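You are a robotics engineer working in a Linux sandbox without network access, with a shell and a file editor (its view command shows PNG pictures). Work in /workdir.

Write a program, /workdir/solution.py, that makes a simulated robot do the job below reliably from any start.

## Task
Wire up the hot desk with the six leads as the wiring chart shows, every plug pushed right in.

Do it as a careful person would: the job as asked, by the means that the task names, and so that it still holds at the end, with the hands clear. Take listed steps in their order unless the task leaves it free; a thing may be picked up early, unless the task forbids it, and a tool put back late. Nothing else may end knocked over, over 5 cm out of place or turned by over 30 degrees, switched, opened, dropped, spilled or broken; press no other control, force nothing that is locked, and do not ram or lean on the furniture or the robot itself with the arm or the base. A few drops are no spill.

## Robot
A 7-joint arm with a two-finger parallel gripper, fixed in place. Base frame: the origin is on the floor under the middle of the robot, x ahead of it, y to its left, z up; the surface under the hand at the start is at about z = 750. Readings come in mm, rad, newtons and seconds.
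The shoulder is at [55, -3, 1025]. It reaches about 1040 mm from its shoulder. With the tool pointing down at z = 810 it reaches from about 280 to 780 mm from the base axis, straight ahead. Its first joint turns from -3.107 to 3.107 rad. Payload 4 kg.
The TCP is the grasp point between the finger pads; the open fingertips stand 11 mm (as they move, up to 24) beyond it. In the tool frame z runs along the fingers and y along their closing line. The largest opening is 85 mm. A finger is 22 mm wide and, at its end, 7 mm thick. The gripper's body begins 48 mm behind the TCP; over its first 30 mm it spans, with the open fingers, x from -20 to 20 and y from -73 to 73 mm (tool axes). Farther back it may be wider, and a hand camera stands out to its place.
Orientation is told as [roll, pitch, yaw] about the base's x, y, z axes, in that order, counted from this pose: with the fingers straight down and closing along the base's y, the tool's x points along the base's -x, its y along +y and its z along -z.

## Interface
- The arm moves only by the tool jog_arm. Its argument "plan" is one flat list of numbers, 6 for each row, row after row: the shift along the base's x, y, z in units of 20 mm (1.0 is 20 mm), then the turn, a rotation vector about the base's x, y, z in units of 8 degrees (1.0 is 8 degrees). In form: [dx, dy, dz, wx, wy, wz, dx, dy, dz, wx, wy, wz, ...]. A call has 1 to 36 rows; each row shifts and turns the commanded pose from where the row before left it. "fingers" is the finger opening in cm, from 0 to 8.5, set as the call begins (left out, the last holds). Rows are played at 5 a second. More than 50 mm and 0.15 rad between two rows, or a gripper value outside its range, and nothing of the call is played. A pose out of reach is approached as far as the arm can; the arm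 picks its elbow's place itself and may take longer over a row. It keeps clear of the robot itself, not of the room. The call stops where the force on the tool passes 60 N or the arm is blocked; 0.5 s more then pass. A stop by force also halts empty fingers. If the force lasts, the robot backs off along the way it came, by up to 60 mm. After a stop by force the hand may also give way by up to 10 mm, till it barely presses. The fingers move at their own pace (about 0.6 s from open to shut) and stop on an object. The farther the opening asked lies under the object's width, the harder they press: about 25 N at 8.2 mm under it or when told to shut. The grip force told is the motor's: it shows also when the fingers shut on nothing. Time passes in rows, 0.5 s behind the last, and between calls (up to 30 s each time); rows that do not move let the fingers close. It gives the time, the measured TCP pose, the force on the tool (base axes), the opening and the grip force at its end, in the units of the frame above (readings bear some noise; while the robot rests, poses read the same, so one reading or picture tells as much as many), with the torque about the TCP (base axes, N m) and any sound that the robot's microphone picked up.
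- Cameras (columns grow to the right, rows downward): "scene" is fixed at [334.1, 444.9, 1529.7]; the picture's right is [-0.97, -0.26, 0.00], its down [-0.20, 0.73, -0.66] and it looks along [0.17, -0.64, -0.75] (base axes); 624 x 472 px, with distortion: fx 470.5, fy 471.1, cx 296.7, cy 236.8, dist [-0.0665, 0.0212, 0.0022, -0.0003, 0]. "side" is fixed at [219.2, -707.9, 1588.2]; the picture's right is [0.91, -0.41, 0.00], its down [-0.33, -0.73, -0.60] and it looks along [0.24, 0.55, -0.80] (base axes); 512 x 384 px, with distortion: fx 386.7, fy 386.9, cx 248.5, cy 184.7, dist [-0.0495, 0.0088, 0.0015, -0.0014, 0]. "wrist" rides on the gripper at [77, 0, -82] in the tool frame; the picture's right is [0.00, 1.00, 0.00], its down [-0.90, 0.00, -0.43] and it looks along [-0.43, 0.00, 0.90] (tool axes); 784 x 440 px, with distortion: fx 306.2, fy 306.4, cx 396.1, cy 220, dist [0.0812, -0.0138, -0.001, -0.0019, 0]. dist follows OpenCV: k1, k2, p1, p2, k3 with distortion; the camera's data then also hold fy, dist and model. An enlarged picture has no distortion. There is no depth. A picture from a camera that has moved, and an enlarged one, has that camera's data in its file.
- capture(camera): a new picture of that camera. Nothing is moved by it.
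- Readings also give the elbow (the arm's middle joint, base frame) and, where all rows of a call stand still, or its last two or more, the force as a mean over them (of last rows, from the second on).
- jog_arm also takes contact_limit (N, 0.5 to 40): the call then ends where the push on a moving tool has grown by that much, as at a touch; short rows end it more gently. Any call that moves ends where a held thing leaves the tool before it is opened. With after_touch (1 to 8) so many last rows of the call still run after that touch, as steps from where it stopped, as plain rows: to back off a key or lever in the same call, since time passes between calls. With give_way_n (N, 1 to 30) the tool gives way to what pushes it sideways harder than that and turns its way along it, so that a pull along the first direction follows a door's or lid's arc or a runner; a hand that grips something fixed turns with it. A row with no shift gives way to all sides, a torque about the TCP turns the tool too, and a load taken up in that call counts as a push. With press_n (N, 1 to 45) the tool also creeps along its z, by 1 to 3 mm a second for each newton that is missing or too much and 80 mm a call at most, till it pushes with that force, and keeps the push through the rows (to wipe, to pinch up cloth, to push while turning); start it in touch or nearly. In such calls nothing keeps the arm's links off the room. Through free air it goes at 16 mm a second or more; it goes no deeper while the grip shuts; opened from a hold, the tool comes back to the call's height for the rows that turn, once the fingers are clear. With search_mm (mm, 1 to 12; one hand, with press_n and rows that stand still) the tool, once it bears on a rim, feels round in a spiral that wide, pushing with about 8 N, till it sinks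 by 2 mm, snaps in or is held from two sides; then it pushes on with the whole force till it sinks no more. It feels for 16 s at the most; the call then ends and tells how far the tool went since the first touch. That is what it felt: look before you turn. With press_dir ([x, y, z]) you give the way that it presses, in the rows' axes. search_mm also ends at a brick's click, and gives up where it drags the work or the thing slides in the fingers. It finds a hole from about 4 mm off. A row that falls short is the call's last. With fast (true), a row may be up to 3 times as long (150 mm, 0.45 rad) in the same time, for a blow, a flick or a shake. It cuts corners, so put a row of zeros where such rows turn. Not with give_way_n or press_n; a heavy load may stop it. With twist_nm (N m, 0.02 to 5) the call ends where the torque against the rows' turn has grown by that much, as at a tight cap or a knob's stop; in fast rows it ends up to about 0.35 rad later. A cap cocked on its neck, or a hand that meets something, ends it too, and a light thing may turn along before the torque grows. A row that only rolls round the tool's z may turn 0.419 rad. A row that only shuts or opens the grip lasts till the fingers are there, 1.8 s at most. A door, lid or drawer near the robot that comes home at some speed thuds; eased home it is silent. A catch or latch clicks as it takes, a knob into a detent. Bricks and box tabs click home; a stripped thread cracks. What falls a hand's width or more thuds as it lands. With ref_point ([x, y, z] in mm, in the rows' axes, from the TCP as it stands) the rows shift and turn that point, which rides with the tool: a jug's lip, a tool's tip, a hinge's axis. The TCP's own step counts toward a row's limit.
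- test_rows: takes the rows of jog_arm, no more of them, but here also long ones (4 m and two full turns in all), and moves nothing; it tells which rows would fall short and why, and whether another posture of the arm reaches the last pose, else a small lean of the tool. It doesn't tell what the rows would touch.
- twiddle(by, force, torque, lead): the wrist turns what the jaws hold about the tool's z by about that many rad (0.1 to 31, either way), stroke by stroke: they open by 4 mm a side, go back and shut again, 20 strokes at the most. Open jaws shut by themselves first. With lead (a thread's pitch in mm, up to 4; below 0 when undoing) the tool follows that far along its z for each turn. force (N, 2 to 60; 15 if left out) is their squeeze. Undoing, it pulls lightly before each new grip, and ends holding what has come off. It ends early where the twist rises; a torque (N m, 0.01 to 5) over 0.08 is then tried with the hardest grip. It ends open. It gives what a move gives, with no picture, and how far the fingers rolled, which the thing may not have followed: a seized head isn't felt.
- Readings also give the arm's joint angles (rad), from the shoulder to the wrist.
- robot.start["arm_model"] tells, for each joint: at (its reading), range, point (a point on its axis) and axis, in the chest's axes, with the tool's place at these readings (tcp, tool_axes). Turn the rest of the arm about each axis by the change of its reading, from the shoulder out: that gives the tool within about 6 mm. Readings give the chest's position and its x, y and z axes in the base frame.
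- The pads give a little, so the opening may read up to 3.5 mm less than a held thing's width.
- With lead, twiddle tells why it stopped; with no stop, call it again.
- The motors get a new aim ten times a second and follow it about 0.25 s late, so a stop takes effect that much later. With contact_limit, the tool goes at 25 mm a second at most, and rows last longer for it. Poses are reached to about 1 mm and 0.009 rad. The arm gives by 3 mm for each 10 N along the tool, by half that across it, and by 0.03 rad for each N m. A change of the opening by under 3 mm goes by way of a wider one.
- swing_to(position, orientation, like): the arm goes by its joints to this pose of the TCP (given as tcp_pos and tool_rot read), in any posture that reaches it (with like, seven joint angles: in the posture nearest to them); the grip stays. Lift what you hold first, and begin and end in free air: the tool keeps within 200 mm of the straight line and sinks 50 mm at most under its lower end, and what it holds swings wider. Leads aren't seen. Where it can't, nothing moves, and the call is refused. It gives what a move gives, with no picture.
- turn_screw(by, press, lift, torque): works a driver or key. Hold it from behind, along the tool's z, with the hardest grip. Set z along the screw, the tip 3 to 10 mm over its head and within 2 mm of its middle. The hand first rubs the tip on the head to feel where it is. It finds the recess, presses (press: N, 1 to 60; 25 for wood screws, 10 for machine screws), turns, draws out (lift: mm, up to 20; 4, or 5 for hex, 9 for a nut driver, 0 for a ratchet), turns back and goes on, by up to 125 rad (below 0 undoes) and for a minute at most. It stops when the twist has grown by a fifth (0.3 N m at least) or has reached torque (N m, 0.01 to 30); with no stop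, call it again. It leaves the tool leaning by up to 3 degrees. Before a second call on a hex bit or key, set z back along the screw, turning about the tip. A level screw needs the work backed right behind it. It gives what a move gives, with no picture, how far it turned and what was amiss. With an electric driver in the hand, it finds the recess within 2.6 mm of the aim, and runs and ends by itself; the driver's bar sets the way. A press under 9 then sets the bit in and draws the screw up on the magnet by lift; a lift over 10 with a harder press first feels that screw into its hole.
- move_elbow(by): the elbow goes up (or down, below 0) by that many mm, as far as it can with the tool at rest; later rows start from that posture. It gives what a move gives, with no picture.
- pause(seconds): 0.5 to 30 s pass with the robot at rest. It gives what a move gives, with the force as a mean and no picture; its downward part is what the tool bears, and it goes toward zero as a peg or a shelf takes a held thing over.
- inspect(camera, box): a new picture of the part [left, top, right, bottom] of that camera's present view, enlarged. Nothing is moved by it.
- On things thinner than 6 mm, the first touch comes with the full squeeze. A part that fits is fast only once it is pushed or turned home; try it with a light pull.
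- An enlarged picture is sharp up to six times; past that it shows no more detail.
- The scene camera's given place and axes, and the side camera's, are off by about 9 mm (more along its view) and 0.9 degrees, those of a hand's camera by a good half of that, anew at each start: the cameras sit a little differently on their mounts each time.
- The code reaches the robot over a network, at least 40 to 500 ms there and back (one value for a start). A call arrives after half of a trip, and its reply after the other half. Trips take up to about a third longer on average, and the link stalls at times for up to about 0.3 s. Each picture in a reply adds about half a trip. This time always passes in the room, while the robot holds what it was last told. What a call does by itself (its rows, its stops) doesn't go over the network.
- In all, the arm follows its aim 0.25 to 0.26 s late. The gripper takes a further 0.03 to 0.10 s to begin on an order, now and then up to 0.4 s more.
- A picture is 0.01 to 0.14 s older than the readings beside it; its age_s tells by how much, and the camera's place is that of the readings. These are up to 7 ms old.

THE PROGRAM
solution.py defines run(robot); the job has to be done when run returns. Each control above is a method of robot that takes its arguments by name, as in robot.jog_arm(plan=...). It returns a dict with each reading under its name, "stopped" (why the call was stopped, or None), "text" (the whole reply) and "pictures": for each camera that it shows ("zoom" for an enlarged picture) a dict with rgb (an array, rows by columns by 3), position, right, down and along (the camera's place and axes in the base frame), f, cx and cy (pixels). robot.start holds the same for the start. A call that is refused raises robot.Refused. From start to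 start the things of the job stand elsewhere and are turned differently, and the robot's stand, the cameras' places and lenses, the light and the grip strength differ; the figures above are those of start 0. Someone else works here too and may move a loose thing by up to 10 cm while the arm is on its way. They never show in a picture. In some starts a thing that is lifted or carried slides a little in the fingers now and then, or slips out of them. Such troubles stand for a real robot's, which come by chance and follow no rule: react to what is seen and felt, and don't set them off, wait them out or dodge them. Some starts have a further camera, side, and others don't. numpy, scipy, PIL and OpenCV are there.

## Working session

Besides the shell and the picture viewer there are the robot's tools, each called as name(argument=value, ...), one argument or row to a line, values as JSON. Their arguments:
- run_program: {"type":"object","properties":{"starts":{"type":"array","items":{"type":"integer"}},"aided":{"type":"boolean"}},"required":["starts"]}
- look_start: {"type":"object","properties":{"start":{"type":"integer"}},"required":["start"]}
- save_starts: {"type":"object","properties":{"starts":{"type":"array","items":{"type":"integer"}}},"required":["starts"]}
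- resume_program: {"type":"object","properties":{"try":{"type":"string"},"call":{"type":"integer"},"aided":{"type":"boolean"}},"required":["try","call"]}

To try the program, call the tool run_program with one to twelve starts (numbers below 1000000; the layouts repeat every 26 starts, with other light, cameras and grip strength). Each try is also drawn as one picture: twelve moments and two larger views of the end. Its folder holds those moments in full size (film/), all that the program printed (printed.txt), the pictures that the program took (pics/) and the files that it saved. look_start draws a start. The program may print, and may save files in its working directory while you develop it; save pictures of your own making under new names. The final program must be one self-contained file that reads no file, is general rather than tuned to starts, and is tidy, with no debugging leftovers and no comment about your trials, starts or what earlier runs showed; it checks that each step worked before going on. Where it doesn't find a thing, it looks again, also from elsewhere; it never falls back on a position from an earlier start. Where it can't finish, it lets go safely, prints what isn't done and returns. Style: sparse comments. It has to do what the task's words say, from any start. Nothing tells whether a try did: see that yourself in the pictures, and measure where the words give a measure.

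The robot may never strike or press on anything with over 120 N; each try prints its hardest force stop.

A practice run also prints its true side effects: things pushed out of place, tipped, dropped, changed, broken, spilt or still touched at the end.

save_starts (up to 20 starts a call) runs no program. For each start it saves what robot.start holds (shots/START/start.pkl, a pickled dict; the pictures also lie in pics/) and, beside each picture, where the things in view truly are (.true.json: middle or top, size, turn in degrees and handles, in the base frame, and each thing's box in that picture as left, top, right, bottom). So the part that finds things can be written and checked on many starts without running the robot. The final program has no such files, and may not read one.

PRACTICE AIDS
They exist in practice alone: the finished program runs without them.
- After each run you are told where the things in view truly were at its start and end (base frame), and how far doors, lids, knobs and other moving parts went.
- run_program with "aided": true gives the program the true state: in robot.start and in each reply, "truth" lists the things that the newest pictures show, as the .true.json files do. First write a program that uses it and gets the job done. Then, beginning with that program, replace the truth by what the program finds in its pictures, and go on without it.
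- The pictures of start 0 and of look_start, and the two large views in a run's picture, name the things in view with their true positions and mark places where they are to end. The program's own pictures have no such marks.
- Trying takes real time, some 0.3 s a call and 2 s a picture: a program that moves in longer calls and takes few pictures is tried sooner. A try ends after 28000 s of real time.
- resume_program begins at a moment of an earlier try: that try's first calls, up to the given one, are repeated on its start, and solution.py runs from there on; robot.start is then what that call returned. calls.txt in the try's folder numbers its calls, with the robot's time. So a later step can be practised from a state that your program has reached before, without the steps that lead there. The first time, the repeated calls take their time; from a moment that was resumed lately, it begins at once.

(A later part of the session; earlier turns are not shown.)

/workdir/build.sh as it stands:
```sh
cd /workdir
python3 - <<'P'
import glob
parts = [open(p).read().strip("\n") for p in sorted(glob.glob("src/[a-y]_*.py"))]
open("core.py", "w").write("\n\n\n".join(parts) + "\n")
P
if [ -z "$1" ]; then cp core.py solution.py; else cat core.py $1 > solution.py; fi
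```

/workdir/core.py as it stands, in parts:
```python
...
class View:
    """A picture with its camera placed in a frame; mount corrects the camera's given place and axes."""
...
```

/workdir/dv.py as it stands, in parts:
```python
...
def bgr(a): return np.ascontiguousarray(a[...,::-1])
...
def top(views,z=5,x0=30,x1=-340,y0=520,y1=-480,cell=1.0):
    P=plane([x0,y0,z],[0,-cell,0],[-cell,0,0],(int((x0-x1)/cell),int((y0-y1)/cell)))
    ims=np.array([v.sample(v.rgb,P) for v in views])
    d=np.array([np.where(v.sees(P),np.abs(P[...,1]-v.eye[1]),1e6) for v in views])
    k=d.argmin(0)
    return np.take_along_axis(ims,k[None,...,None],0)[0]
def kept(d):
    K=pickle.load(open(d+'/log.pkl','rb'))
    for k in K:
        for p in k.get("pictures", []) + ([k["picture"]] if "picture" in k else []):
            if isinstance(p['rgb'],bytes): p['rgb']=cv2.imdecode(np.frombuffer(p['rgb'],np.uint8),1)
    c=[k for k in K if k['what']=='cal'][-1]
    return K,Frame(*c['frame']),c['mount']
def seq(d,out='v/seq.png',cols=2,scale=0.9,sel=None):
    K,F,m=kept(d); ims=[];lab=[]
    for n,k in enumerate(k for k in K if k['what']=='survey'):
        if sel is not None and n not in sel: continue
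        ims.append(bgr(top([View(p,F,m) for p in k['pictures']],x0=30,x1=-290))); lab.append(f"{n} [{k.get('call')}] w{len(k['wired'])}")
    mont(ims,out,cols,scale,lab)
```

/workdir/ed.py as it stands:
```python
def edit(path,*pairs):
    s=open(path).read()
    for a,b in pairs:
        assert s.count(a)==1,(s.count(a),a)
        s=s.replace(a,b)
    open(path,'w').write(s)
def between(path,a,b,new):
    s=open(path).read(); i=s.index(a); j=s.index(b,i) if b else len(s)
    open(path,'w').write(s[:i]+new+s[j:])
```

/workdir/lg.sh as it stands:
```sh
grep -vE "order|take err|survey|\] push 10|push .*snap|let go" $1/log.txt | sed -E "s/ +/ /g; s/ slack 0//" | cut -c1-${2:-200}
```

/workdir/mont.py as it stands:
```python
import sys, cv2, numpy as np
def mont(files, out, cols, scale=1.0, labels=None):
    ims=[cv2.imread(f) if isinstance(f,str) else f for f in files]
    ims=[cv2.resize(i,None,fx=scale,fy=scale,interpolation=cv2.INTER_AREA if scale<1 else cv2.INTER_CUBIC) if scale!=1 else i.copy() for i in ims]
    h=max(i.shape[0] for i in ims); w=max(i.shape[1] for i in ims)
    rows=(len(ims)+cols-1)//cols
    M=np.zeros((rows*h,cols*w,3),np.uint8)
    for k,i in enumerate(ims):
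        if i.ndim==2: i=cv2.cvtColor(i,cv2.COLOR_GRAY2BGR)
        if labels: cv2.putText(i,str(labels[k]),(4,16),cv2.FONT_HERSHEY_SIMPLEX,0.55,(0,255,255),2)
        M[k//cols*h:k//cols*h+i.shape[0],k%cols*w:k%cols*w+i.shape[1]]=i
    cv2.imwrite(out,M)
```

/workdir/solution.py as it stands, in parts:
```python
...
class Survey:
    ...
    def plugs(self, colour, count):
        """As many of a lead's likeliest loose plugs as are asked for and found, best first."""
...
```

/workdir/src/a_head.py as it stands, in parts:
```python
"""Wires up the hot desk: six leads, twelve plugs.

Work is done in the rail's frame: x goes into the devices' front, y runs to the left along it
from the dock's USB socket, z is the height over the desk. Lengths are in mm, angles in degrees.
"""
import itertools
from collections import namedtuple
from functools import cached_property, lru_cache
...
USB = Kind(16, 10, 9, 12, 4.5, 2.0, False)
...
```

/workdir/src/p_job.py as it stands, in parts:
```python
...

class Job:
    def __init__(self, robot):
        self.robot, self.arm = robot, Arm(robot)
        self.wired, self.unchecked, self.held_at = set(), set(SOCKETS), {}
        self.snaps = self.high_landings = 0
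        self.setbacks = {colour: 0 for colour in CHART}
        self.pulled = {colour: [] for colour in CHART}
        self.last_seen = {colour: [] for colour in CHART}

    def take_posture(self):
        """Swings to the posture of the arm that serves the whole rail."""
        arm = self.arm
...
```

```bash
cd /workdir && for s in 66 92 79; do echo == $s; bash lg.sh runs/034_start$s 130; done; python3 - <<'E'
from dv import *
ims=[];lab=[]
for s,sel in ((60,[-1]),(66,[0,5,6,7,8,9,10,11,12,13,-1])):
    K,F,m=kept(f'runs/034_start{s}'); S=[k for k in K if k['what']=='survey']
    for n in sel:
        ims.append(bgr(top([View(p,F,m) for p in S[n]['pictures']],x0=20,x1=-290,y0=440,y1=-400))); lab.append(f"{s}: {n} [{S[n]['call']}]")
mont(ims,'v/seq.png',3,0.75,lab)
E
```

```text
== 66
[0] SWING
[13] cal True [ 607.1 -125.3 749.9] -0.05
[21] PLUG black [-88. 200.9] -12 0.87 DOCK POWER lean 15 op 21 
[40] PLUG black [-64.4 268.9] -16 0.84 OUTLET POWER lean 15 op 21 
[55] PLUG red [-162.4 -183. ] -23 0.9 MONITOR VIDEO lean 15 op 29 
[70] PLUG red [ -70. -127.3] 47 0.9 DOCK VIDEO lean 15 op 29 
[86] PLUG green [-121.4 -64.4] -23 0.79 SPEAKER AUDIO lean 20 op 19 
[102] PULL green [-84. 14.2] 12 0.79 at [-199.7 -62.9] by [ 30. -90.] spin 0 slack 3
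[106] TAKE FAILED [-0.3 -1. 4.6] open 0.0 of 3.5
[115] PULL green [-80.2 16.5] 17 0.77 at [-115.7 6. ] by [ 20. -40.] spin 0 slack 3
[129] PLUG green [-62.1 -21.4] 16 0.77 DOCK AUDIO lean 40 op 19 
[137] SWING
[146] PLUG blue [-78.8 103.4] 50 0.86 PHONE NET lean 15 op 23 aside [-4. -4. 0.]
[149] TAKE FAILED [-0.2 0. 5. ] open 23.0 of 14
[150] SETBACK
[158] PLUG blue [-76. 99.4] 50 0.86 PHONE NET lean 15 op 20 aside [-4. -4. 0.]
[176] PULL blue [-99.1 -3.1] -80 0.85 at [-104.5 33.5] by [-10. 90.] spin 0
[190] PULL blue [-95.4 4.4] -80 0.86 at [-103.3 60.8] by [-50. 120.] spin 0
[204] PULL blue [-93. 6.6] -80 0.87 at [-98.3 43.2] by [-90. 110.] spin 0
[218] PULL blue [-94.2 6.5] -80 0.86 at [-104.5 82.7] by [-120. 140.] spin 0
[232] PULL yellow [-145.9 271.4] 20 0.73 at [-186.4 257.8] by [-70.2 12. ] spin -20
[239] SWING
[248] PLUG yellow [-213.5 266.7] 0 0.76 DOCK LAN lean 15 op 23 
[263] PLUG yellow [-163.7 319.9] 74 0.8 PHONE PC lean 15 op 23 
[279] PULL white [-157.7 -295.6] 30 0.69 at [-163.8 -299.1] by [-20. -20.] spin -30
[293] PLUG white [-169.6 -316.2] 12 0.85 DOCK USB lean 15 op 25 
[309] PLUG white [-114.1 -341.3] -48 0.86 READER USB lean 20 op 25 aside [0. 0. 0.]
[325] PLUG blue [-93.3 7.5] -83 0.81 OUTLET DATA lean 5 op 23 aside [-8. -4. 0.]
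== 92
[0] SWING
[13] cal True [ 606.7 -124.6 749.9] -0.01
[21] PLUG black [-88.1 201.3] -14 0.87 DOCK POWER lean 15 op 21 
[38] PLUG black [-64.7 268.4] -20 0.84 OUTLET POWER lean 15 op 21 
[54] PLUG red [-162.2 -182.7] -23 0.89 MONITOR VIDEO lean 15 op 29 
[73] PLUG red [ -69.4 -127.5] 47 0.89 DOCK VIDEO lean 15 op 29 
[88] PLUG green [-121.5 -64. ] -24 0.76 SPEAKER AUDIO lean 20 op 19 
[105] PLUG green [-84.5 11.6] 10 0.8 DOCK AUDIO lean 20 op 16 
[108] TAKE FAILED [-2. -1.1 4.3] open 15.3 of 10
[109] SETBACK
[117] PULL green [-84.5 12.2] 12 0.79 at [-130. 0.8] by [ 20. -40.] spin 0 slack 3
[131] PLUG green [-66.3 -21. ] 18 0.8 DOCK AUDIO lean 15 op 19 
[147] PLUG blue [-78.7 103.3] 48 0.86 PHONE NET lean 15 op 23 aside [-4. -4. 0.]
[166] PULL blue [-95.6 -2.3] -82 0.82 at [-100.8 34.3] by [ 0. 80.] spin 0
[180] PULL blue [-91.9 5. ] -83 0.85 at [-98.9 61.5] by [-20. 120.] spin 0
[194] PULL blue [-89.1 6.9] -80 0.87 at [-95.6 43.3] by [-50. 90.] spin 0
[208] PULL blue [-90.8 7.9] -80 0.86 at [-103.1 83.9] by [-90. 110.] spin 0
[222] PULL yellow [-143.3 276.9] 22 0.7 at [-177.8 263.6] by [-70. -10.] spin -22
[236] PLUG yellow [-211.9 252.9] 0 0.8 DOCK LAN lean 15 op 23 aside [-4. 0. 0.]
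[255] PLUG yellow [-167.8 314.1] 76 0.8 PHONE PC lean 15 op 23 
[271] PULL white [-156.5 -295.2] 27 0.66 at [-162.7 -298.3] by [-20. -20.] spin -27
[285] PLUG white [-170.1 -312. ] 12 0.82 DOCK USB lean 15 op 25 
[301] PLUG white [-113.2 -339.4] -48 0.85 READER USB lean 20 op 25 aside [0. 0. 0.]
[320] PULL blue [-88.3 10.2] -80 0.8 at [-94. 46.8] by [-130. 130.] spin 0
[335] PLUG blue [-214.2 144.8] -82 0.86 OUTLET DATA lean 15 op 23 
== 79
[0] SWING
[13] cal True [ 606.7 -224.5 749.9] -0.01
[21] PLUG blue [-99.9 116. ] -8 0.85 PHONE NET lean 15 op 23 
[37] PLUG blue [-124.2 110.1] -63 0.86 OUTLET DATA lean 15 op 23 
[53] PULL black [-156. 223.2] 0 0.7 at [-192.9 222.1] by [-10. -30.] spin 0
[67] PLUG black [-165.9 192.2] -3 0.8 DOCK POWER lean 15 op 21 
[82] PULL black [-129.2 256.9] 42 0.85 at [-156.2 231.6] by [-40. -70.] spin 0
[96] PLUG black [-165.9 204.4] 52 0.78 OUTLET POWER lean 15 op 21 
[111] PULL yellow [-171.8 332.1] -13 0.78 at [-165.5 330.6] by [ 10.2 -18.5] spin 13
[125] PLUG yellow [-162.5 312.2] -8 0.82 DOCK LAN lean 15 op 23 
[141] PLUG yellow [-100.7 292.6] 52 0.83 PHONE PC lean 15 op 23 
[147] push 26 [-25.9 334.9 64.2] [-1. -0.3 2.3] 14.4 ''
[159] PLUG green [ -66.1 -104.6] -18 0.82 SPEAKER AUDIO lean 20 op 19 
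[175] PLUG green [-43.3 -46.3] 23 0.83 DOCK AUDIO lean 15 op 19 
[191] PLUG white [ -76.7 -318.8] 10 0.83 DOCK USB lean 15 op 25 
[209] PLUG white [-148.1 -306.4] -60 0.85 READER USB lean 20 op 25 
[224] PULL red [ -25.9 -221.3] -20 0.79 at [ -66.3 -207.5] by [-50.3 -2. ] spin 20
[238] PLUG red [ -57.6 -218.9] -7 0.89 MONITOR VIDEO lean 20 op 29 
[254] PULL red [ -26.7 -165. ] 7 0.73 at [ -98. -178.5] by [-30. -60.] spin 0 slack 3
[258] TAKE FAILED [-1.1 -0.9 3. ] open 0.1 of 5.0
[267] PULL red [ -25.9 -162.1] 14 0.71 at [ -75. -173.9] by [-60. -70.] spin 0 slack 8
[281] PULL red [ -24.9 -171.1] 14 0.74 at [ -75.6 -185.4] by [-20. -50.] spin 0 slack 3
[295] PLUG red [ -27.8 -217.8] -6 0.8 DOCK VIDEO lean 47 op 29 
```

View /workdir/v/seq.png

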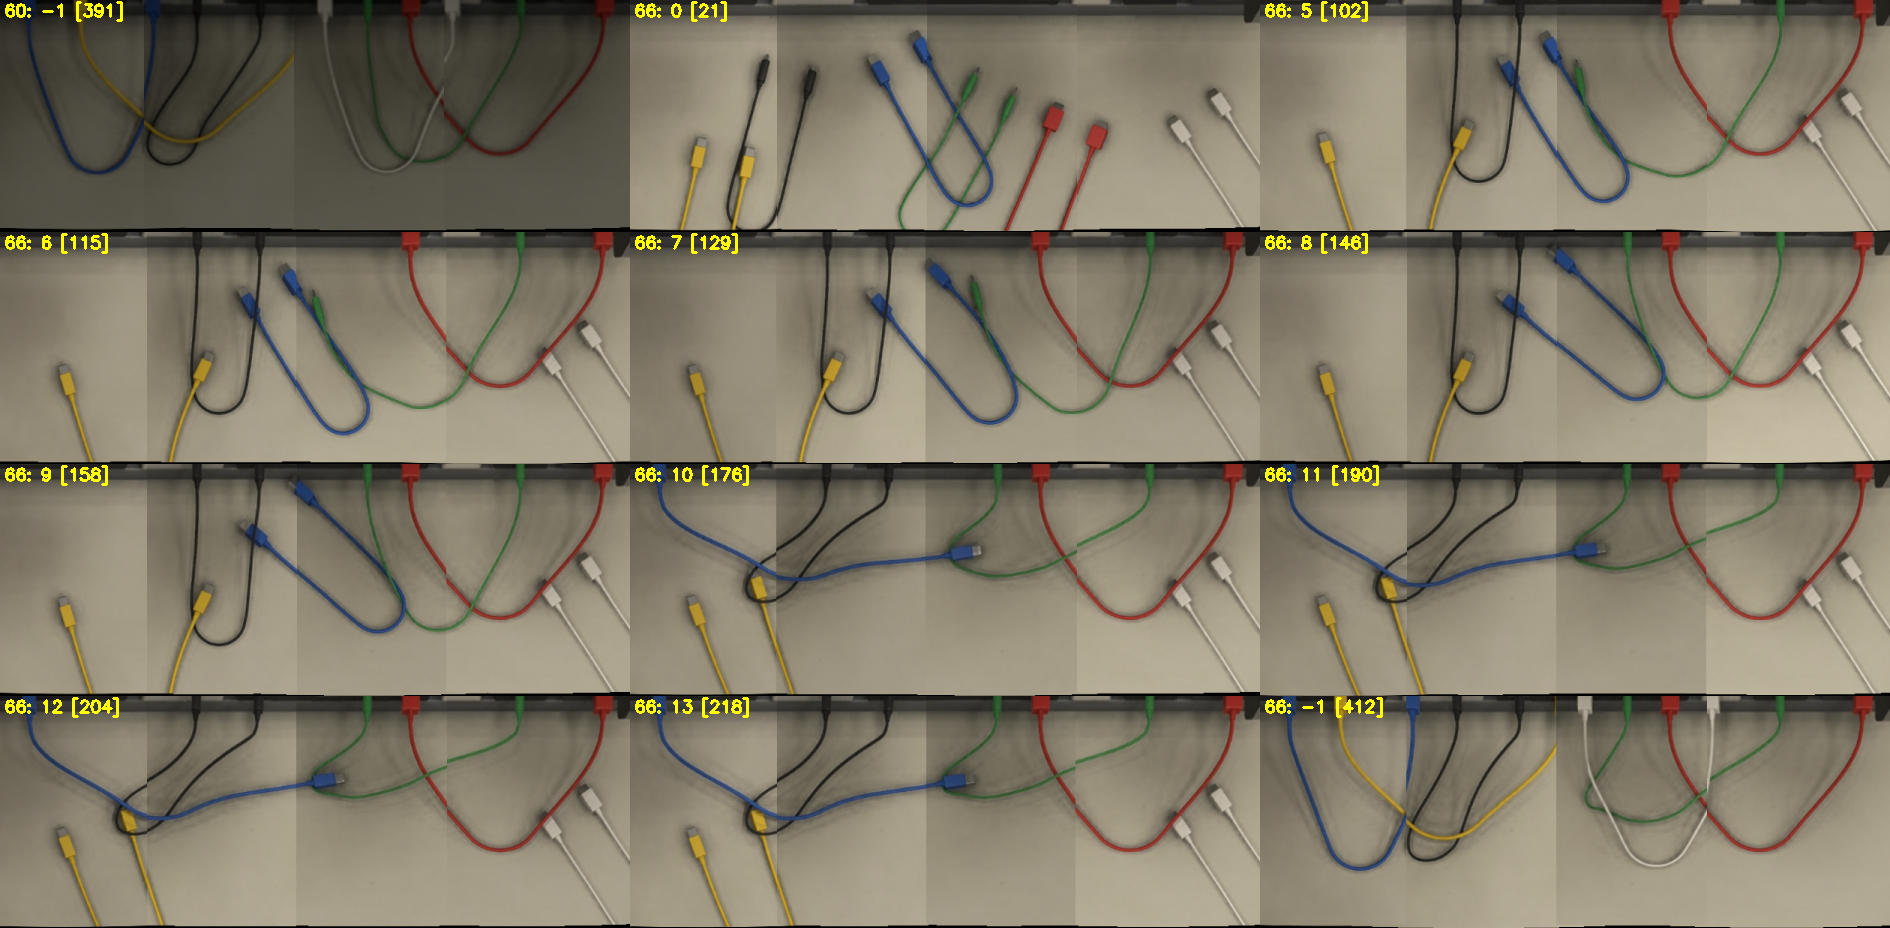

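```bash
cd /workdir && python3 - <<'E'
from ed import *
edit('src/p_job.py',
('''class Job:
    def __init__''','''class Job:
    """Looks, takes one step and looks again, until every plug has snapped into its socket."""

    def __init__'''))
edit('src/a_head.py',
('''Work is done in the rail's frame:''','''The rail's make-up and its wiring chart are written down below; where the rail and the leads are
comes from the pictures. Work is done in the rail's frame:'''))
s=open('src/a_head.py').read()
i=s.index('"""\nimport')
s='''"""Wires up the hot desk: six leads, twelve plugs.

The devices' sizes and the wiring chart are written down below; where the rail of devices and the leads
are comes from the pictures. Work is done in the rail's frame: x goes into the devices' front, y runs to
the left along it from the dock's USB socket, z is the height over the desk. Lengths are in mm, angles
in degrees.
'''+s[i:]
open('src/a_head.py','w').write(s)
E
bash build.sh && python3 -c "import solution" && python3 unused.py; awk 'length>120{print FILENAME": "FNR": "length}' solution.py; grep -nE "open\(|pickle|DBG|truth|start [0-9]" solution.py; grep -n "#" solution.py | grep -v -- "-----"; cp solution.py old/final_035.py; md5sum solution.py; head -12 solution.py
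```

```text
unused top run
unused local take_posture {None}
22:# body width and height, tip length, width and height, cord radius, round or not
31:# place along the rail, kind, on a white device or not
40:# the wiring chart, each lead's left socket first
142:# height, x range, y range and weight of light (+) and dark (-) patches
299:    # in shade, white is no lighter than the desk but still a little bluer
530:# x, y and z ranges of the rail, its devices, the phone, the speaker, the screen and the chart
598:        # the fingers centre the plug and line it up with themselves
719:# with aside, shut fingers come down that far off and ease raised cords away before they open
808:        # the rail's foot lies in deep shadow
949:        # the cord of a plug that is only guessed at may be off the desk, and then its place is less sure
971:        # once a lead's other end is in, the plug springs back from a turn and from part of a shift
1037:# x, z and the ys of the tool for a survey; the later ones serve for another look
1040:# where else to try, sideways and up, when a plug's tip meets the socket's rim
1042:# how much the fingers may brush other cords, from the best way to the last resort
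1141:        # a finger that keeps landing on a cord may stay on it
1276:            # a plug that is wedged askew lines itself up in a loose grip
ddaabcb34da06611e90e7a3851c9fa97  solution.py
"""Wires up the hot desk: six leads, twelve plugs.

The devices' sizes and the wiring chart are written down below; where the rail of devices and the leads
are comes from the pictures. Work is done in the rail's frame: x goes into the devices' front, y runs to
the left along it from the dock's USB socket, z is the height over the desk. Lengths are in mm, angles
in degrees.
"""
import itertools
from collections import namedtuple
from functools import cached_property, lru_cache

import cv2
```

run_program(
  starts=[2002,2003,2004,2005,2006,2007,2008,2009,2010,2011,2012,2013],
)

```text
start 2002: the program ran to its end; ended at 726 s after 282 calls; force stops 0; side effects: none; picture: runs/035_start2002/film.png
truly, at the start (base frame, mm): black lead middle [368.0, 60.0, 752.0]; black plug middle [490.0, 22.0, 756.0], turned -122.0 degrees; black plug middle [457.0, -32.0, 756.0], turned -122.0 degrees; blue lead middle [424.0, -58.0, 753.0]; blue plug middle [552.0, -88.0, 756.0], turned -120.0 degrees; blue plug middle [520.0, -144.0, 756.0], turned -120.0 degrees; yellow lead middle [426.0, 177.0, 753.0]; yellow plug middle [551.0, 145.0, 756.0], turned -119.0 degrees; yellow plug middle [521.0, 89.0, 756.0], turned -119.0 degrees; white lead middle [344.0, -503.0, 752.0]; white plug middle [470.0, -477.0, 755.0], turned -93.0 degrees; white plug middle [466.0, -541.0, 755.0], turned -93.0 degrees; green lead middle [402.0, -219.0, 752.0]; green plug middle [533.0, -222.0, 755.0], turned -105.0 degrees; green plug middle [516.0, -284.0, 755.0], turned -105.0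 degrees; red lead middle [393.0, -359.0, 753.0]
truly, at the end (base frame, mm): black lead middle [480.0, -52.0, 772.0]; black plug middle [593.0, -51.0, 792.0], turned -90.0 degrees; black plug middle [593.0, -125.0, 792.0], turned -90.0 degrees; blue lead middle [477.0, 70.0, 772.0]; blue plug middle [594.0, 170.0, 792.0], turned -90.0 degrees; blue plug middle [595.0, 1.0, 792.0], turned -90.0 degrees; yellow lead middle [492.0, -32.0, 778.0]; yellow plug middle [594.0, 110.0, 792.0], turned -90.0 degrees; yellow plug middle [594.0, -175.0, 792.0], turned -90.0 degrees; white lead middle [490.0, -349.0, 772.0]; white plug middle [593.0, -225.0, 792.0], turned -90.0 degrees; white plug middle [592.0, -398.0, 792.0], turned -90.0 degrees; green lead middle [480.0, -367.0, 768.0]; green plug middle [595.0, -275.0, 792.0], turned -90.0 degrees; green plug middle [595.0, -478.0, 791.0], turned -90.0 degrees; red lead middle [499.0, -429.0, 773.0]
All twelve plugs are in and were pressed home.

start 2003: the program ran to its end; ended at 890 s after 434 calls; force stops 0; side effects: none; picture: runs/035_start2003/film.png
truly, at the start (base frame, mm): black lead middle [317.0, 4.0, 752.0]; black plug middle [446.0, 11.0, 756.0], turned -101.0 degrees; black plug middle [434.0, -51.0, 756.0], turned -101.0 degrees; blue lead middle [378.0, -123.0, 753.0]; blue plug middle [507.0, -109.0, 756.0], turned -98.0 degrees; blue plug middle [498.0, -172.0, 756.0], turned -98.0 degrees; yellow lead middle [319.0, 164.0, 753.0]; yellow plug middle [449.0, 169.0, 756.0], turned -102.0 degrees; yellow plug middle [435.0, 106.0, 756.0], turned -102.0 degrees; white lead middle [415.0, -602.0, 752.0]; white plug middle [530.0, -544.0, 755.0], turned -78.0 degrees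; white plug middle [543.0, -607.0, 755.0], turned -78.0 degrees; green lead middle [432.0, -259.0, 752.0]; green plug middle [563.0, -270.0, 755.0], turned -109.0 degrees; green plug middle [542.0, -331.0, 755.0], turned -109.0 degrees; red lead middle [452.0, -487.0, 753.0]
truly, at the end (base frame, mm): black lead middle [471.0, -91.0, 770.0]; black plug middle [593.0, -51.0, 792.0], turned -90.0 degrees; black plug middle [593.0, -125.0, 792.0], turned -90.0 degrees; blue lead middle [475.0, 85.0, 772.0]; blue plug middle [595.0, 170.0, 792.0], turned -90.0 degrees; blue plug middle [594.0, 1.0, 792.0], turned -90.0 degrees; yellow lead middle [492.0, -33.0, 778.0]; yellow plug middle [595.0, 110.0, 792.0], turned -90.0 degrees; yellow plug middle [594.0, -175.0, 792.0], turned -90.0 degrees; white lead middle [478.0, -313.0, 770.0]; white plug middle [592.0, -225.0, 792.0], turned -90.0 degrees; white plug middle [592.0, -398.0, 791.0], turned -90.0 degrees; green lead middle [491.0, -412.0, 773.0]; green plug middle [595.0, -275.0, 792.0], turned -90.0 degrees; green plug middle [595.0, -478.0, 792.0], turned -89.0 degrees; red lead middle [487.0, -447.0, 771.0]
All twelve plugs are in and were pressed home.

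start 2004: the program ran to its end; ended at 729 s after 336 calls; force stops 0; side effects: none; picture: runs/035_start2004/film.png
truly, at the start (base frame, mm): black lead middle [180.0, 461.0, 752.0]; black plug middle [245.0, 577.0, 756.0], turned -71.0 degrees; black plug middle [266.0, 517.0, 756.0], turned -71.0 degrees; blue lead middle [268.0, 339.0, 753.0]; blue plug middle [340.0, 447.0, 756.0], turned -48.0 degrees; blue plug middle [383.0, 399.0, 756.0], turned -48.0 degrees; yellow lead middle [96.0, 422.0, 753.0]; yellow plug middle [99.0, 552.0, 756.0], turned -16.0 degrees; yellow plug middle [161.0, 534.0, 756.0], turned -16.0 degrees; white lead middle [571.0, -15.0, 752.0]; white plug middle [615.0, 105.0, 755.0], turned -34.0 degrees; white plug middle [667.0, 69.0, 755.0], turned -34.0 degrees; green lead middle [419.0, 222.0, 752.0]; green plug middle [419.0, 353.0, 755.0], turned -14.0 degrees; green plug middle [481.0, 337.0, 755.0], turned -14.0 degrees; red lead middle [477.0, 112.0, 753.0]
truly, at the end (base frame, mm): black lead middle [359.0, 393.0, 769.0]; black plug middle [384.0, 524.0, 792.0], turned -45.0 degrees; black plug middle [437.0, 472.0, 792.0], turned -45.0 degrees; blue lead middle [206.0, 537.0, 771.0]; blue plug middle [229.0, 682.0, 792.0], turned -45.0 degrees; blue plug middle [349.0, 563.0, 792.0], turned -45.0 degrees; yellow lead middle [300.0, 467.0, 777.0]; yellow plug middle [272.0, 639.0, 792.0], turned -44.0 degrees; yellow plug middle [473.0, 438.0, 792.0], turned -45.0 degrees; white lead middle [485.0, 258.0, 772.0]; white plug middle [507.0, 401.0, 792.0], turned -45.0 degrees; white plug middle [630.0, 279.0, 792.0], turned -45.0 degrees; green lead middle [535.0, 213.0, 770.0]; green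 plug middle [544.0, 368.0, 792.0], turned -45.0 degrees; green plug middle [688.0, 224.0, 791.0], turned -45.0 degrees; red lead middle [591.0, 167.0, 772.0]
All twelve plugs are in and were pressed home.

start 2005: the program ran to its end; ended at 649 s after 320 calls; force stops 0; side effects: none; picture: runs/035_start2005/film.png
truly, at the start (base frame, mm): black lead middle [333.0, 15.0, 752.0]; black plug middle [458.0, -14.0, 756.0], turned -117.0 degrees; black plug middle [429.0, -71.0, 756.0], turned -117.0 degrees; blue lead middle [378.0, -194.0, 753.0]; blue plug middle [501.0, -153.0, 756.0], turned -86.0 degrees; blue plug middle [506.0, -217.0, 756.0], turned -86.0 degrees; yellow lead middle [430.0, 89.0, 753.0]; yellow plug middle [560.0, 96.0, 756.0], turned -101.0 degrees; yellow plug middle [547.0, 33.0, 756.0], turned -101.0 degrees; white lead middle [422.0, -645.0, 752.0]; white plug middle [504.0, -546.0, 755.0], turned -54.0 degrees; white plug middle [541.0, -597.0, 755.0], turned -54.0 degrees; green lead middle [353.0, -303.0, 752.0]; green plug middle [476.0, -258.0, 755.0], turned -84.0 degrees; green plug middle [483.0, -322.0, 755.0], turned -84.0 degrees; red lead middle [360.0, -439.0, 753.0]
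truly, at the end (base frame, mm): black lead middle [481.0, -101.0, 770.0]; black plug middle [593.0, -101.0, 792.0], turned -90.0 degrees; black plug middle [593.0, -175.0, 791.0], turned -90.0 degrees; blue lead middle [477.0, 23.0, 771.0]; blue plug middle [594.0, 120.0, 792.0], turned -90.0 degrees; blue plug middle [595.0, -49.0, 792.0], turned -90.0 degrees; yellow lead middle [492.0, -82.0, 777.0]; yellow plug middle [594.0, 60.0, 792.0], turned -90.0 degrees; yellow plug middle [594.0, -225.0, 792.0], turned -90.0 degrees; white lead middle [476.0, -365.0, 771.0]; white plug middle [593.0, -275.0, 792.0], turned -90.0 degrees; white plug middle [593.0, -448.0, 792.0], turned -90.0 degrees; green lead middle [479.0, -423.0, 769.0]; green plug middle [595.0, -325.0, 792.0], turned -90.0 degrees; green plug middle [595.0, -528.0, 792.0], turned -89.0 degrees; red lead middle [486.0, -500.0, 771.0]
All twelve plugs are in and were pressed home.

start 2006: the program ran to its end; ended at 820 s after 399 calls; force stops 0; side effects: none; picture: runs/035_start2006/film.png
truly, at the start (base frame, mm): black lead middle [223.0, 470.0, 753.0]; black plug middle [317.0, 555.0, 756.0], turned -67.0 degrees; black plug middle [343.0, 496.0, 756.0], turned -67.0 degrees; blue lead middle [284.0, 288.0, 753.0]; blue plug middle [389.0, 364.0, 756.0], turned -69.0 degrees; blue plug middle [413.0, 304.0, 756.0], turned -69.0 degrees; yellow lead middle [156.0, 342.0, 753.0]; yellow plug middle [145.0, 472.0, 756.0], turned -9.0 degrees; yellow plug middle [208.0, 461.0, 756.0], turned -9.0 degrees; white lead middle [589.0, 5.0, 752.0]; white plug middle [649.0, 118.0, 755.0], turned -42.0 degrees; white plug middle [696.0, 75.0, 755.0], turned -42.0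 degrees; green lead middle [415.0, 225.0, 752.0]; green plug middle [530.0, 289.0, 755.0], turned -75.0 degrees; green plug middle [546.0, 227.0, 755.0], turned -75.0 degrees; red lead middle [579.0, 121.0, 753.0]
truly, at the end (base frame, mm): black lead middle [345.0, 410.0, 766.0]; black plug middle [420.0, 489.0, 792.0], turned -45.0 degrees; black plug middle [472.0, 437.0, 792.0], turned -45.0 degrees; blue lead middle [243.0, 499.0, 771.0]; blue plug middle [264.0, 647.0, 792.0], turned -45.0 degrees; blue plug middle [384.0, 527.0, 792.0], turned -44.0 degrees; yellow lead middle [335.0, 432.0, 777.0]; yellow plug middle [307.0, 604.0, 792.0], turned -45.0 degrees; yellow plug middle [508.0, 403.0, 792.0], turned -45.0 degrees; white lead middle [517.0, 228.0, 770.0]; white plug middle [543.0, 366.0, 792.0], turned -45.0 degrees; white plug middle [665.0, 244.0, 792.0], turned -45.0 degrees; green lead middle [604.0, 167.0, 770.0]; green plug middle [580.0, 332.0, 792.0], turned -45.0 degrees; green plug middle [723.0, 189.0, 792.0], turned -45.0 degrees; red lead middle [623.0, 137.0, 772.0]
All twelve plugs are in and were pressed home.

start 2007: the program ran to its end; ended at 641 s after 312 calls; force stops 0; side effects: none; picture: runs/035_start2007/film.png
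truly, at the start (base frame, mm): black lead middle [379.0, -219.0, 752.0]; black plug middle [505.0, -244.0, 756.0], turned -116.0 degrees; black plug middle [478.0, -302.0, 756.0], turned -116.0 degrees; blue lead middle [264.0, -354.0, 754.0]; blue plug middle [359.0, -409.0, 756.0], turned -113.0 degrees; blue plug middle [334.0, -469.0, 756.0], turned -113.0 degrees; yellow lead middle [497.0, -139.0, 753.0]; yellow plug middle [620.0, -179.0, 756.0], turned -123.0 degrees; yellow plug middle [586.0, -233.0, 756.0], turned -123.0 degrees; white lead middle [-117.0, -599.0, 752.0]; white plug middle [11.0, -609.0, 755.0], turned -109.0 degrees; white plug middle [-10.0, -669.0, 755.0], turned -109.0 degrees; green lead middle [178.0, -311.0, 752.0]; green plug middle [274.0, -398.0, 755.0], turned -148.0 degrees; green plug middle [225.0, -434.0, 755.0], turned -145.0 degrees; red lead middle [12.0, -422.0, 753.0]
truly, at the end (base frame, mm): black lead middle [344.0, -321.0, 770.0]; black plug middle [454.0, -384.0, 793.0], turned -135.0 degrees; black plug middle [402.0, -437.0, 792.0], turned -135.0 degrees; blue lead middle [491.0, -194.0, 772.0]; blue plug middle [611.0, -229.0, 792.0], turned -135.0 degrees; blue plug middle [492.0, -349.0, 792.0], turned -135.0 degrees; yellow lead middle [396.0, -301.0, 777.0]; yellow plug middle [569.0, -272.0, 792.0], turned -135.0 degrees; yellow plug middle [367.0, -473.0, 792.0], turned -135.0 degrees; white lead middle [187.0, -485.0, 772.0]; white plug middle [331.0, -507.0, 792.0], turned -135.0 degrees; white plug middle [208.0, -630.0, 792.0], turned -135.0 degrees; green lead middle [142.0, -535.0, 770.0]; green plug middle [297.0, -544.0, 792.0], turned -135.0 degrees; green plug middle [153.0, -688.0,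 792.0], turned -135.0 degrees; red lead middle [97.0, -591.0, 772.0]
All twelve plugs are in and were pressed home.

start 2008: the program ran to its end; ended at 734 s after 322 calls; force stops 0; side effects: none; picture: runs/035_start2008/film.png
truly, at the start (base frame, mm): black lead middle [264.0, -98.0, 752.0]; black plug middle [378.0, -39.0, 756.0], turned -77.0 degrees; black plug middle [393.0, -101.0, 756.0], turned -77.0 degrees; blue lead middle [355.0, -197.0, 753.0]; blue plug middle [461.0, -122.0, 756.0], turned -69.0 degrees; blue plug middle [484.0, -182.0, 756.0], turned -69.0 degrees; yellow lead middle [301.0, 65.0, 753.0]; yellow plug middle [427.0, 97.0, 756.0], turned -90.0 degrees; yellow plug middle [427.0, 33.0, 756.0], turned -90.0 degrees; white lead middle [319.0, -625.0, 752.0]; white plug middle [445.0, -600.0, 755.0], turned -93.0 degrees; white plug middle [442.0, -664.0, 755.0], turned -93.0 degrees; green lead middle [347.0, -339.0, 752.0]; green plug middle [459.0, -271.0, 755.0], turned -73.0 degrees; green plug middle [478.0, -332.0, 755.0], turned -73.0 degrees; red lead middle [314.0, -439.0, 753.0]
truly, at the end (base frame, mm): black lead middle [421.0, -143.0, 769.0]; black plug middle [543.0, -101.0, 792.0], turned -90.0 degrees; black plug middle [543.0, -175.0, 792.0], turned -90.0 degrees; blue lead middle [425.0, 35.0, 772.0]; blue plug middle [545.0, 120.0, 792.0], turned -90.0 degrees; blue plug middle [544.0, -49.0, 792.0], turned -90.0 degrees; yellow lead middle [442.0, -82.0, 778.0]; yellow plug middle [544.0, 60.0, 792.0], turned -90.0 degrees; yellow plug middle [544.0, -225.0, 792.0], turned -90.0 degrees; white lead middle [425.0, -362.0, 772.0]; white plug middle [542.0, -275.0, 792.0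], turned -90.0 degrees; white plug middle [542.0, -448.0, 792.0], turned -90.0 degrees; green lead middle [429.0, -427.0, 771.0]; green plug middle [545.0, -325.0, 792.0], turned -90.0 degrees; green plug middle [545.0, -528.0, 792.0], turned -90.0 degrees; red lead middle [436.0, -500.0, 772.0]
All twelve plugs are in and were pressed home.

start 2009: the program ran to its end; ended at 741 s after 326 calls; force stops 0; side effects: none; picture: runs/035_start2009/film.png
truly, at the start (base frame, mm): black lead middle [413.0, -9.0, 752.0]; black plug middle [519.0, 64.0, 756.0], turned -70.0 degrees; black plug middle [541.0, 4.0, 756.0], turned -70.0 degrees; blue lead middle [354.0, -136.0, 754.0]; blue plug middle [453.0, -44.0, 756.0], turned -58.0 degrees; blue plug middle [475.0, -107.0, 756.0], turned -59.0 degrees; yellow lead middle [427.0, 231.0, 753.0]; yellow plug middle [557.0, 241.0, 756.0], turned -100.0 degrees; yellow plug middle [546.0, 178.0, 756.0], turned -100.0 degrees; white lead middle [398.0, -515.0, 752.0]; white plug middle [513.0, -458.0, 755.0], turned -78.0 degrees; white plug middle [527.0, -520.0, 755.0], turned -78.0 degrees; green lead middle [453.0, -300.0, 755.0]; green plug middle [554.0, -221.0, 755.0], turned -66.0 degrees; green plug middle [580.0, -279.0, 755.0], turned -66.0 degrees; red lead middle [298.0, -207.0, 754.0]
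truly, at the end (base frame, mm): black lead middle [480.0, -8.0, 764.0]; black plug middle [593.0, -1.0, 792.0], turned -90.0 degrees; black plug middle [592.0, -75.0, 791.0], turned -90.0 degrees; blue lead middle [476.0, 128.0, 771.0]; blue plug middle [595.0, 220.0, 792.0], turned -90.0 degrees; blue plug middle [594.0, 51.0, 792.0], turned -91.0 degrees; yellow lead middle [492.0, 18.0, 777.0]; yellow plug middle [595.0, 160.0, 792.0], turned -90.0 degrees; yellow plug middle [594.0, -125.0, 792.0], turned -90.0 degrees; white lead middle [475.0, -263.0, 771.0]; white plug middle [592.0, -175.0, 792.0], turned -90.0 degrees; white plug middle [592.0, -348.0, 792.0], turned -90.0 degrees; green lead middle [479.0, -327.0, 770.0]; green plug middle [595.0, -225.0, 792.0], turned -89.0 degrees; green plug middle [595.0, -428.0, 792.0], turned -89.0 degrees; red lead middle [486.0, -402.0, 774.0]
All twelve plugs are in and were pressed home.

start 2010: the program ran to its end; ended at 917 s after 428 calls; force stops 0; side effects: none; picture: runs/035_start2010/film.png
truly, at the start (base frame, mm): black lead middle [460.0, -70.0, 752.0]; black plug middle [551.0, 21.0, 756.0], turned -59.0 degrees; black plug middle [584.0, -35.0, 756.0], turned -59.0 degrees; blue lead middle [323.0, -273.0, 753.0]; blue plug middle [439.0, -209.0, 756.0], turned -74.0 degrees; blue plug middle [451.0, -273.0, 756.0], turned -75.0 degrees; yellow lead middle [280.0, 81.0, 752.0]; yellow plug middle [385.0, 159.0, 756.0], turned -68.0 degrees; yellow plug middle [409.0, 100.0, 756.0], turned -68.0 degrees; white lead middle [298.0, -474.0, 752.0]; white plug middle [416.0, -420.0, 756.0], turned -78.0 degrees; white plug middle [425.0, -484.0, 755.0], turned -80.0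 degrees; green lead middle [418.0, -210.0, 752.0]; green plug middle [529.0, -141.0, 755.0], turned -72.0 degrees; green plug middle [548.0, -202.0, 755.0], turned -72.0 degrees; red lead middle [407.0, -399.0, 753.0]
truly, at the end (base frame, mm): black lead middle [472.0, -76.0, 767.0]; black plug middle [593.0, -51.0, 792.0], turned -90.0 degrees; black plug middle [592.0, -125.0, 791.0], turned -91.0 degrees; blue lead middle [475.0, 84.0, 773.0]; blue plug middle [595.0, 170.0, 792.0], turned -90.0 degrees; blue plug middle [594.0, 1.0, 793.0], turned -91.0 degrees; yellow lead middle [493.0, -33.0, 775.0]; yellow plug middle [595.0, 110.0, 792.0], turned -90.0 degrees; yellow plug middle [594.0, -175.0, 792.0], turned -90.0 degrees; white lead middle [476.0, -318.0, 770.0]; white plug middle [592.0, -225.0, 792.0], turned -90.0 degrees; white plug middle [592.0, -398.0, 792.0], turned -90.0 degrees; green lead middle [490.0, -350.0, 771.0]; green plug middle [595.0, -275.0, 792.0], turned -90.0 degrees; green plug middle [595.0, -478.0, 792.0], turned -90.0 degrees; red lead middle [486.0, -450.0, 772.0]
All twelve plugs are in and were pressed home.

start 2011: the program ran to its end; ended at 759 s after 312 calls; force stops 0; side effects: none; picture: runs/035_start2011/film.png
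truly, at the start (base frame, mm): black lead middle [307.0, 32.0, 753.0]; black plug middle [432.0, 59.0, 756.0], turned -88.0 degrees; black plug middle [426.0, 41.0, 756.0], turned -69.0 degrees; blue lead middle [343.0, -25.0, 754.0]; blue plug middle [470.0, -46.0, 756.0], turned -113.0 degrees; blue plug middle [446.0, -104.0, 756.0], turned -113.0 degrees; yellow lead middle [223.0, 141.0, 751.0]; yellow plug middle [333.0, 210.0, 756.0], turned -72.0 degrees; yellow plug middle [353.0, 149.0, 756.0], turned -72.0 degrees; white lead middle [251.0, -493.0, 752.0]; white plug middle [366.0, -453.0, 755.0], turned -87.0 degrees; white plug middle [381.0, -502.0, 755.0], turned -84.0 degrees; green lead middle [333.0, -299.0, 752.0]; green plug middle [416.0, -197.0, 755.0], turned -53.0 degrees; green plug middle [454.0, -249.0, 755.0], turned -53.0 degrees; red lead middle [301.0, -398.0, 754.0]
truly, at the end (base frame, mm): black lead middle [431.0, 1.0, 771.0]; black plug middle [543.0, -1.0, 792.0], turned -90.0 degrees; black plug middle [543.0, -75.0, 792.0], turned -90.0 degrees; blue lead middle [426.0, 123.0, 772.0]; blue plug middle [545.0, 220.0, 792.0], turned -90.0 degrees; blue plug middle [544.0, 51.0, 792.0], turned -90.0 degrees; yellow lead middle [443.0, 18.0, 777.0]; yellow plug middle [544.0, 160.0, 792.0], turned -90.0 degrees; yellow plug middle [545.0, -125.0, 792.0], turned -90.0 degrees; white lead middle [425.0, -260.0, 772.0]; white plug middle [543.0, -175.0, 792.0], turned -90.0 degrees; white plug middle [543.0, -348.0, 792.0], turned -90.0 degrees; green lead middle [429.0, -328.0, 770.0]; green plug middle [545.0, -225.0, 792.0], turned -90.0 degrees; green plug middle [545.0, -428.0, 792.0], turned -90.0 degrees; red lead middle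 [436.0, -400.0, 772.0]
All twelve plugs are in and were pressed home.

start 2012: the program ran to its end; ended at 633 s after 310 calls; force stops 0; side effects: none; picture: runs/035_start2012/film.png
truly, at the start (base frame, mm): black lead middle [403.0, -53.0, 752.0]; black plug middle [515.0, 11.0, 756.0], turned -74.0 degrees; black plug middle [529.0, -43.0, 756.0], turned -73.0 degrees; blue lead middle [432.0, -75.0, 756.0]; blue plug middle [558.0, -99.0, 757.0], turned -113.0 degrees; blue plug middle [537.0, -152.0, 756.0], turned -112.0 degrees; yellow lead middle [397.0, 266.0, 753.0]; yellow plug middle [527.0, 267.0, 756.0], turned -104.0 degrees; yellow plug middle [512.0, 205.0, 756.0], turned -104.0 degrees; white lead middle [312.0, -443.0, 752.0]; white plug middle [438.0, -465.0, 755.0], turned -114.0 degrees; white plug middle [412.0, -523.0, 755.0], turned -114.0 degrees; green lead middle [439.0, -222.0, 752.0]; green plug middle [567.0, -199.0, 755.0], turned -94.0 degrees; green plug middle [563.0, -263.0, 755.0], turned -94.0 degrees; red lead middle [384.0, -300.0, 753.0]
truly, at the end (base frame, mm): black lead middle [471.0, -41.0, 770.0]; black plug middle [593.0, -1.0, 792.0], turned -90.0 degrees; black plug middle [593.0, -75.0, 792.0], turned -89.0 degrees; blue lead middle [475.0, 135.0, 772.0]; blue plug middle [595.0, 220.0, 792.0], turned -90.0 degrees; blue plug middle [594.0, 51.0, 792.0], turned -90.0 degrees; yellow lead middle [492.0, 18.0, 778.0]; yellow plug middle [595.0, 160.0, 792.0], turned -90.0 degrees; yellow plug middle [594.0, -125.0, 792.0], turned -90.0 degrees; white lead middle [475.0, -261.0, 772.0]; white plug middle [592.0, -175.0, 792.0], turned -90.0 degrees; white plug middle [592.0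, -348.0, 792.0], turned -90.0 degrees; green lead middle [479.0, -327.0, 771.0]; green plug middle [595.0, -225.0, 792.0], turned -90.0 degrees; green plug middle [595.0, -428.0, 792.0], turned -89.0 degrees; red lead middle [486.0, -401.0, 772.0]
All twelve plugs are in and were pressed home.

start 2013: the program ran to its end; ended at 639 s after 315 calls; force stops 0; side effects: none; picture: runs/035_start2013/film.png
truly, at the start (base frame, mm): black lead middle [421.0, 123.0, 752.0]; black plug middle [550.0, 129.0, 756.0], turned -102.0 degrees; black plug middle [537.0, 66.0, 756.0], turned -102.0 degrees; blue lead middle [368.0, -45.0, 753.0]; blue plug middle [479.0, 24.0, 756.0], turned -72.0 degrees; blue plug middle [498.0, -37.0, 756.0], turned -72.0 degrees; yellow lead middle [344.0, 236.0, 753.0]; yellow plug middle [472.0, 258.0, 756.0], turned -94.0 degrees; yellow plug middle [467.0, 194.0, 756.0], turned -94.0 degrees; white lead middle [457.0, -556.0, 752.0]; white plug middle [550.0, -468.0, 755.0], turned -61.0 degrees; white plug middle [581.0, -523.0, 755.0], turned -61.0 degrees; green lead middle [405.0, -157.0, 752.0]; green plug middle [525.0, -105.0, 755.0], turned -81.0 degrees; green plug middle [535.0, -168.0, 755.0], turned -81.0 degrees; red lead middle [453.0, -283.0, 753.0]
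truly, at the end (base frame, mm): black lead middle [481.0, 50.0, 770.0]; black plug middle [592.0, 49.0, 791.0], turned -90.0 degrees; black plug middle [593.0, -25.0, 791.0], turned -90.0 degrees; blue lead middle [477.0, 173.0, 771.0]; blue plug middle [595.0, 270.0, 792.0], turned -90.0 degrees; blue plug middle [595.0, 101.0, 792.0], turned -90.0 degrees; yellow lead middle [493.0, 68.0, 777.0]; yellow plug middle [594.0, 210.0, 792.0], turned -90.0 degrees; yellow plug middle [595.0, -75.0, 792.0], turned -90.0 degrees; white lead middle [476.0, -212.0, 770.0]; white plug middle [593.0, -125.0, 792.0], turned -90.0 degrees; white plug middle [592.0, -298.0, 792.0], turned -90.0 degrees; green lead middle [479.0, -276.0, 770.0]; green plug middle [595.0, -175.0, 792.0], turned -90.0 degrees; green plug middle [595.0, -378.0, 792.0], turned -89.0 degrees; red lead middle [487.0, -350.0, 771.0]
All twelve plugs are in and were pressed home.
```

```bash
cd /workdir; md5sum solution.py old/final_035.py; wc -l solution.py; ls runs | tail -15
```

```text
ddaabcb34da06611e90e7a3851c9fa97  solution.py
ddaabcb34da06611e90e7a3851c9fa97  old/final_035.py
1414 solution.py
034_start80
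034_start92
034_start99
035_start2002
035_start2003
035_start2004
035_start2005
035_start2006
035_start2007
035_start2008
035_start2009
035_start2010
035_start2011
035_start2012
035_start2013
```

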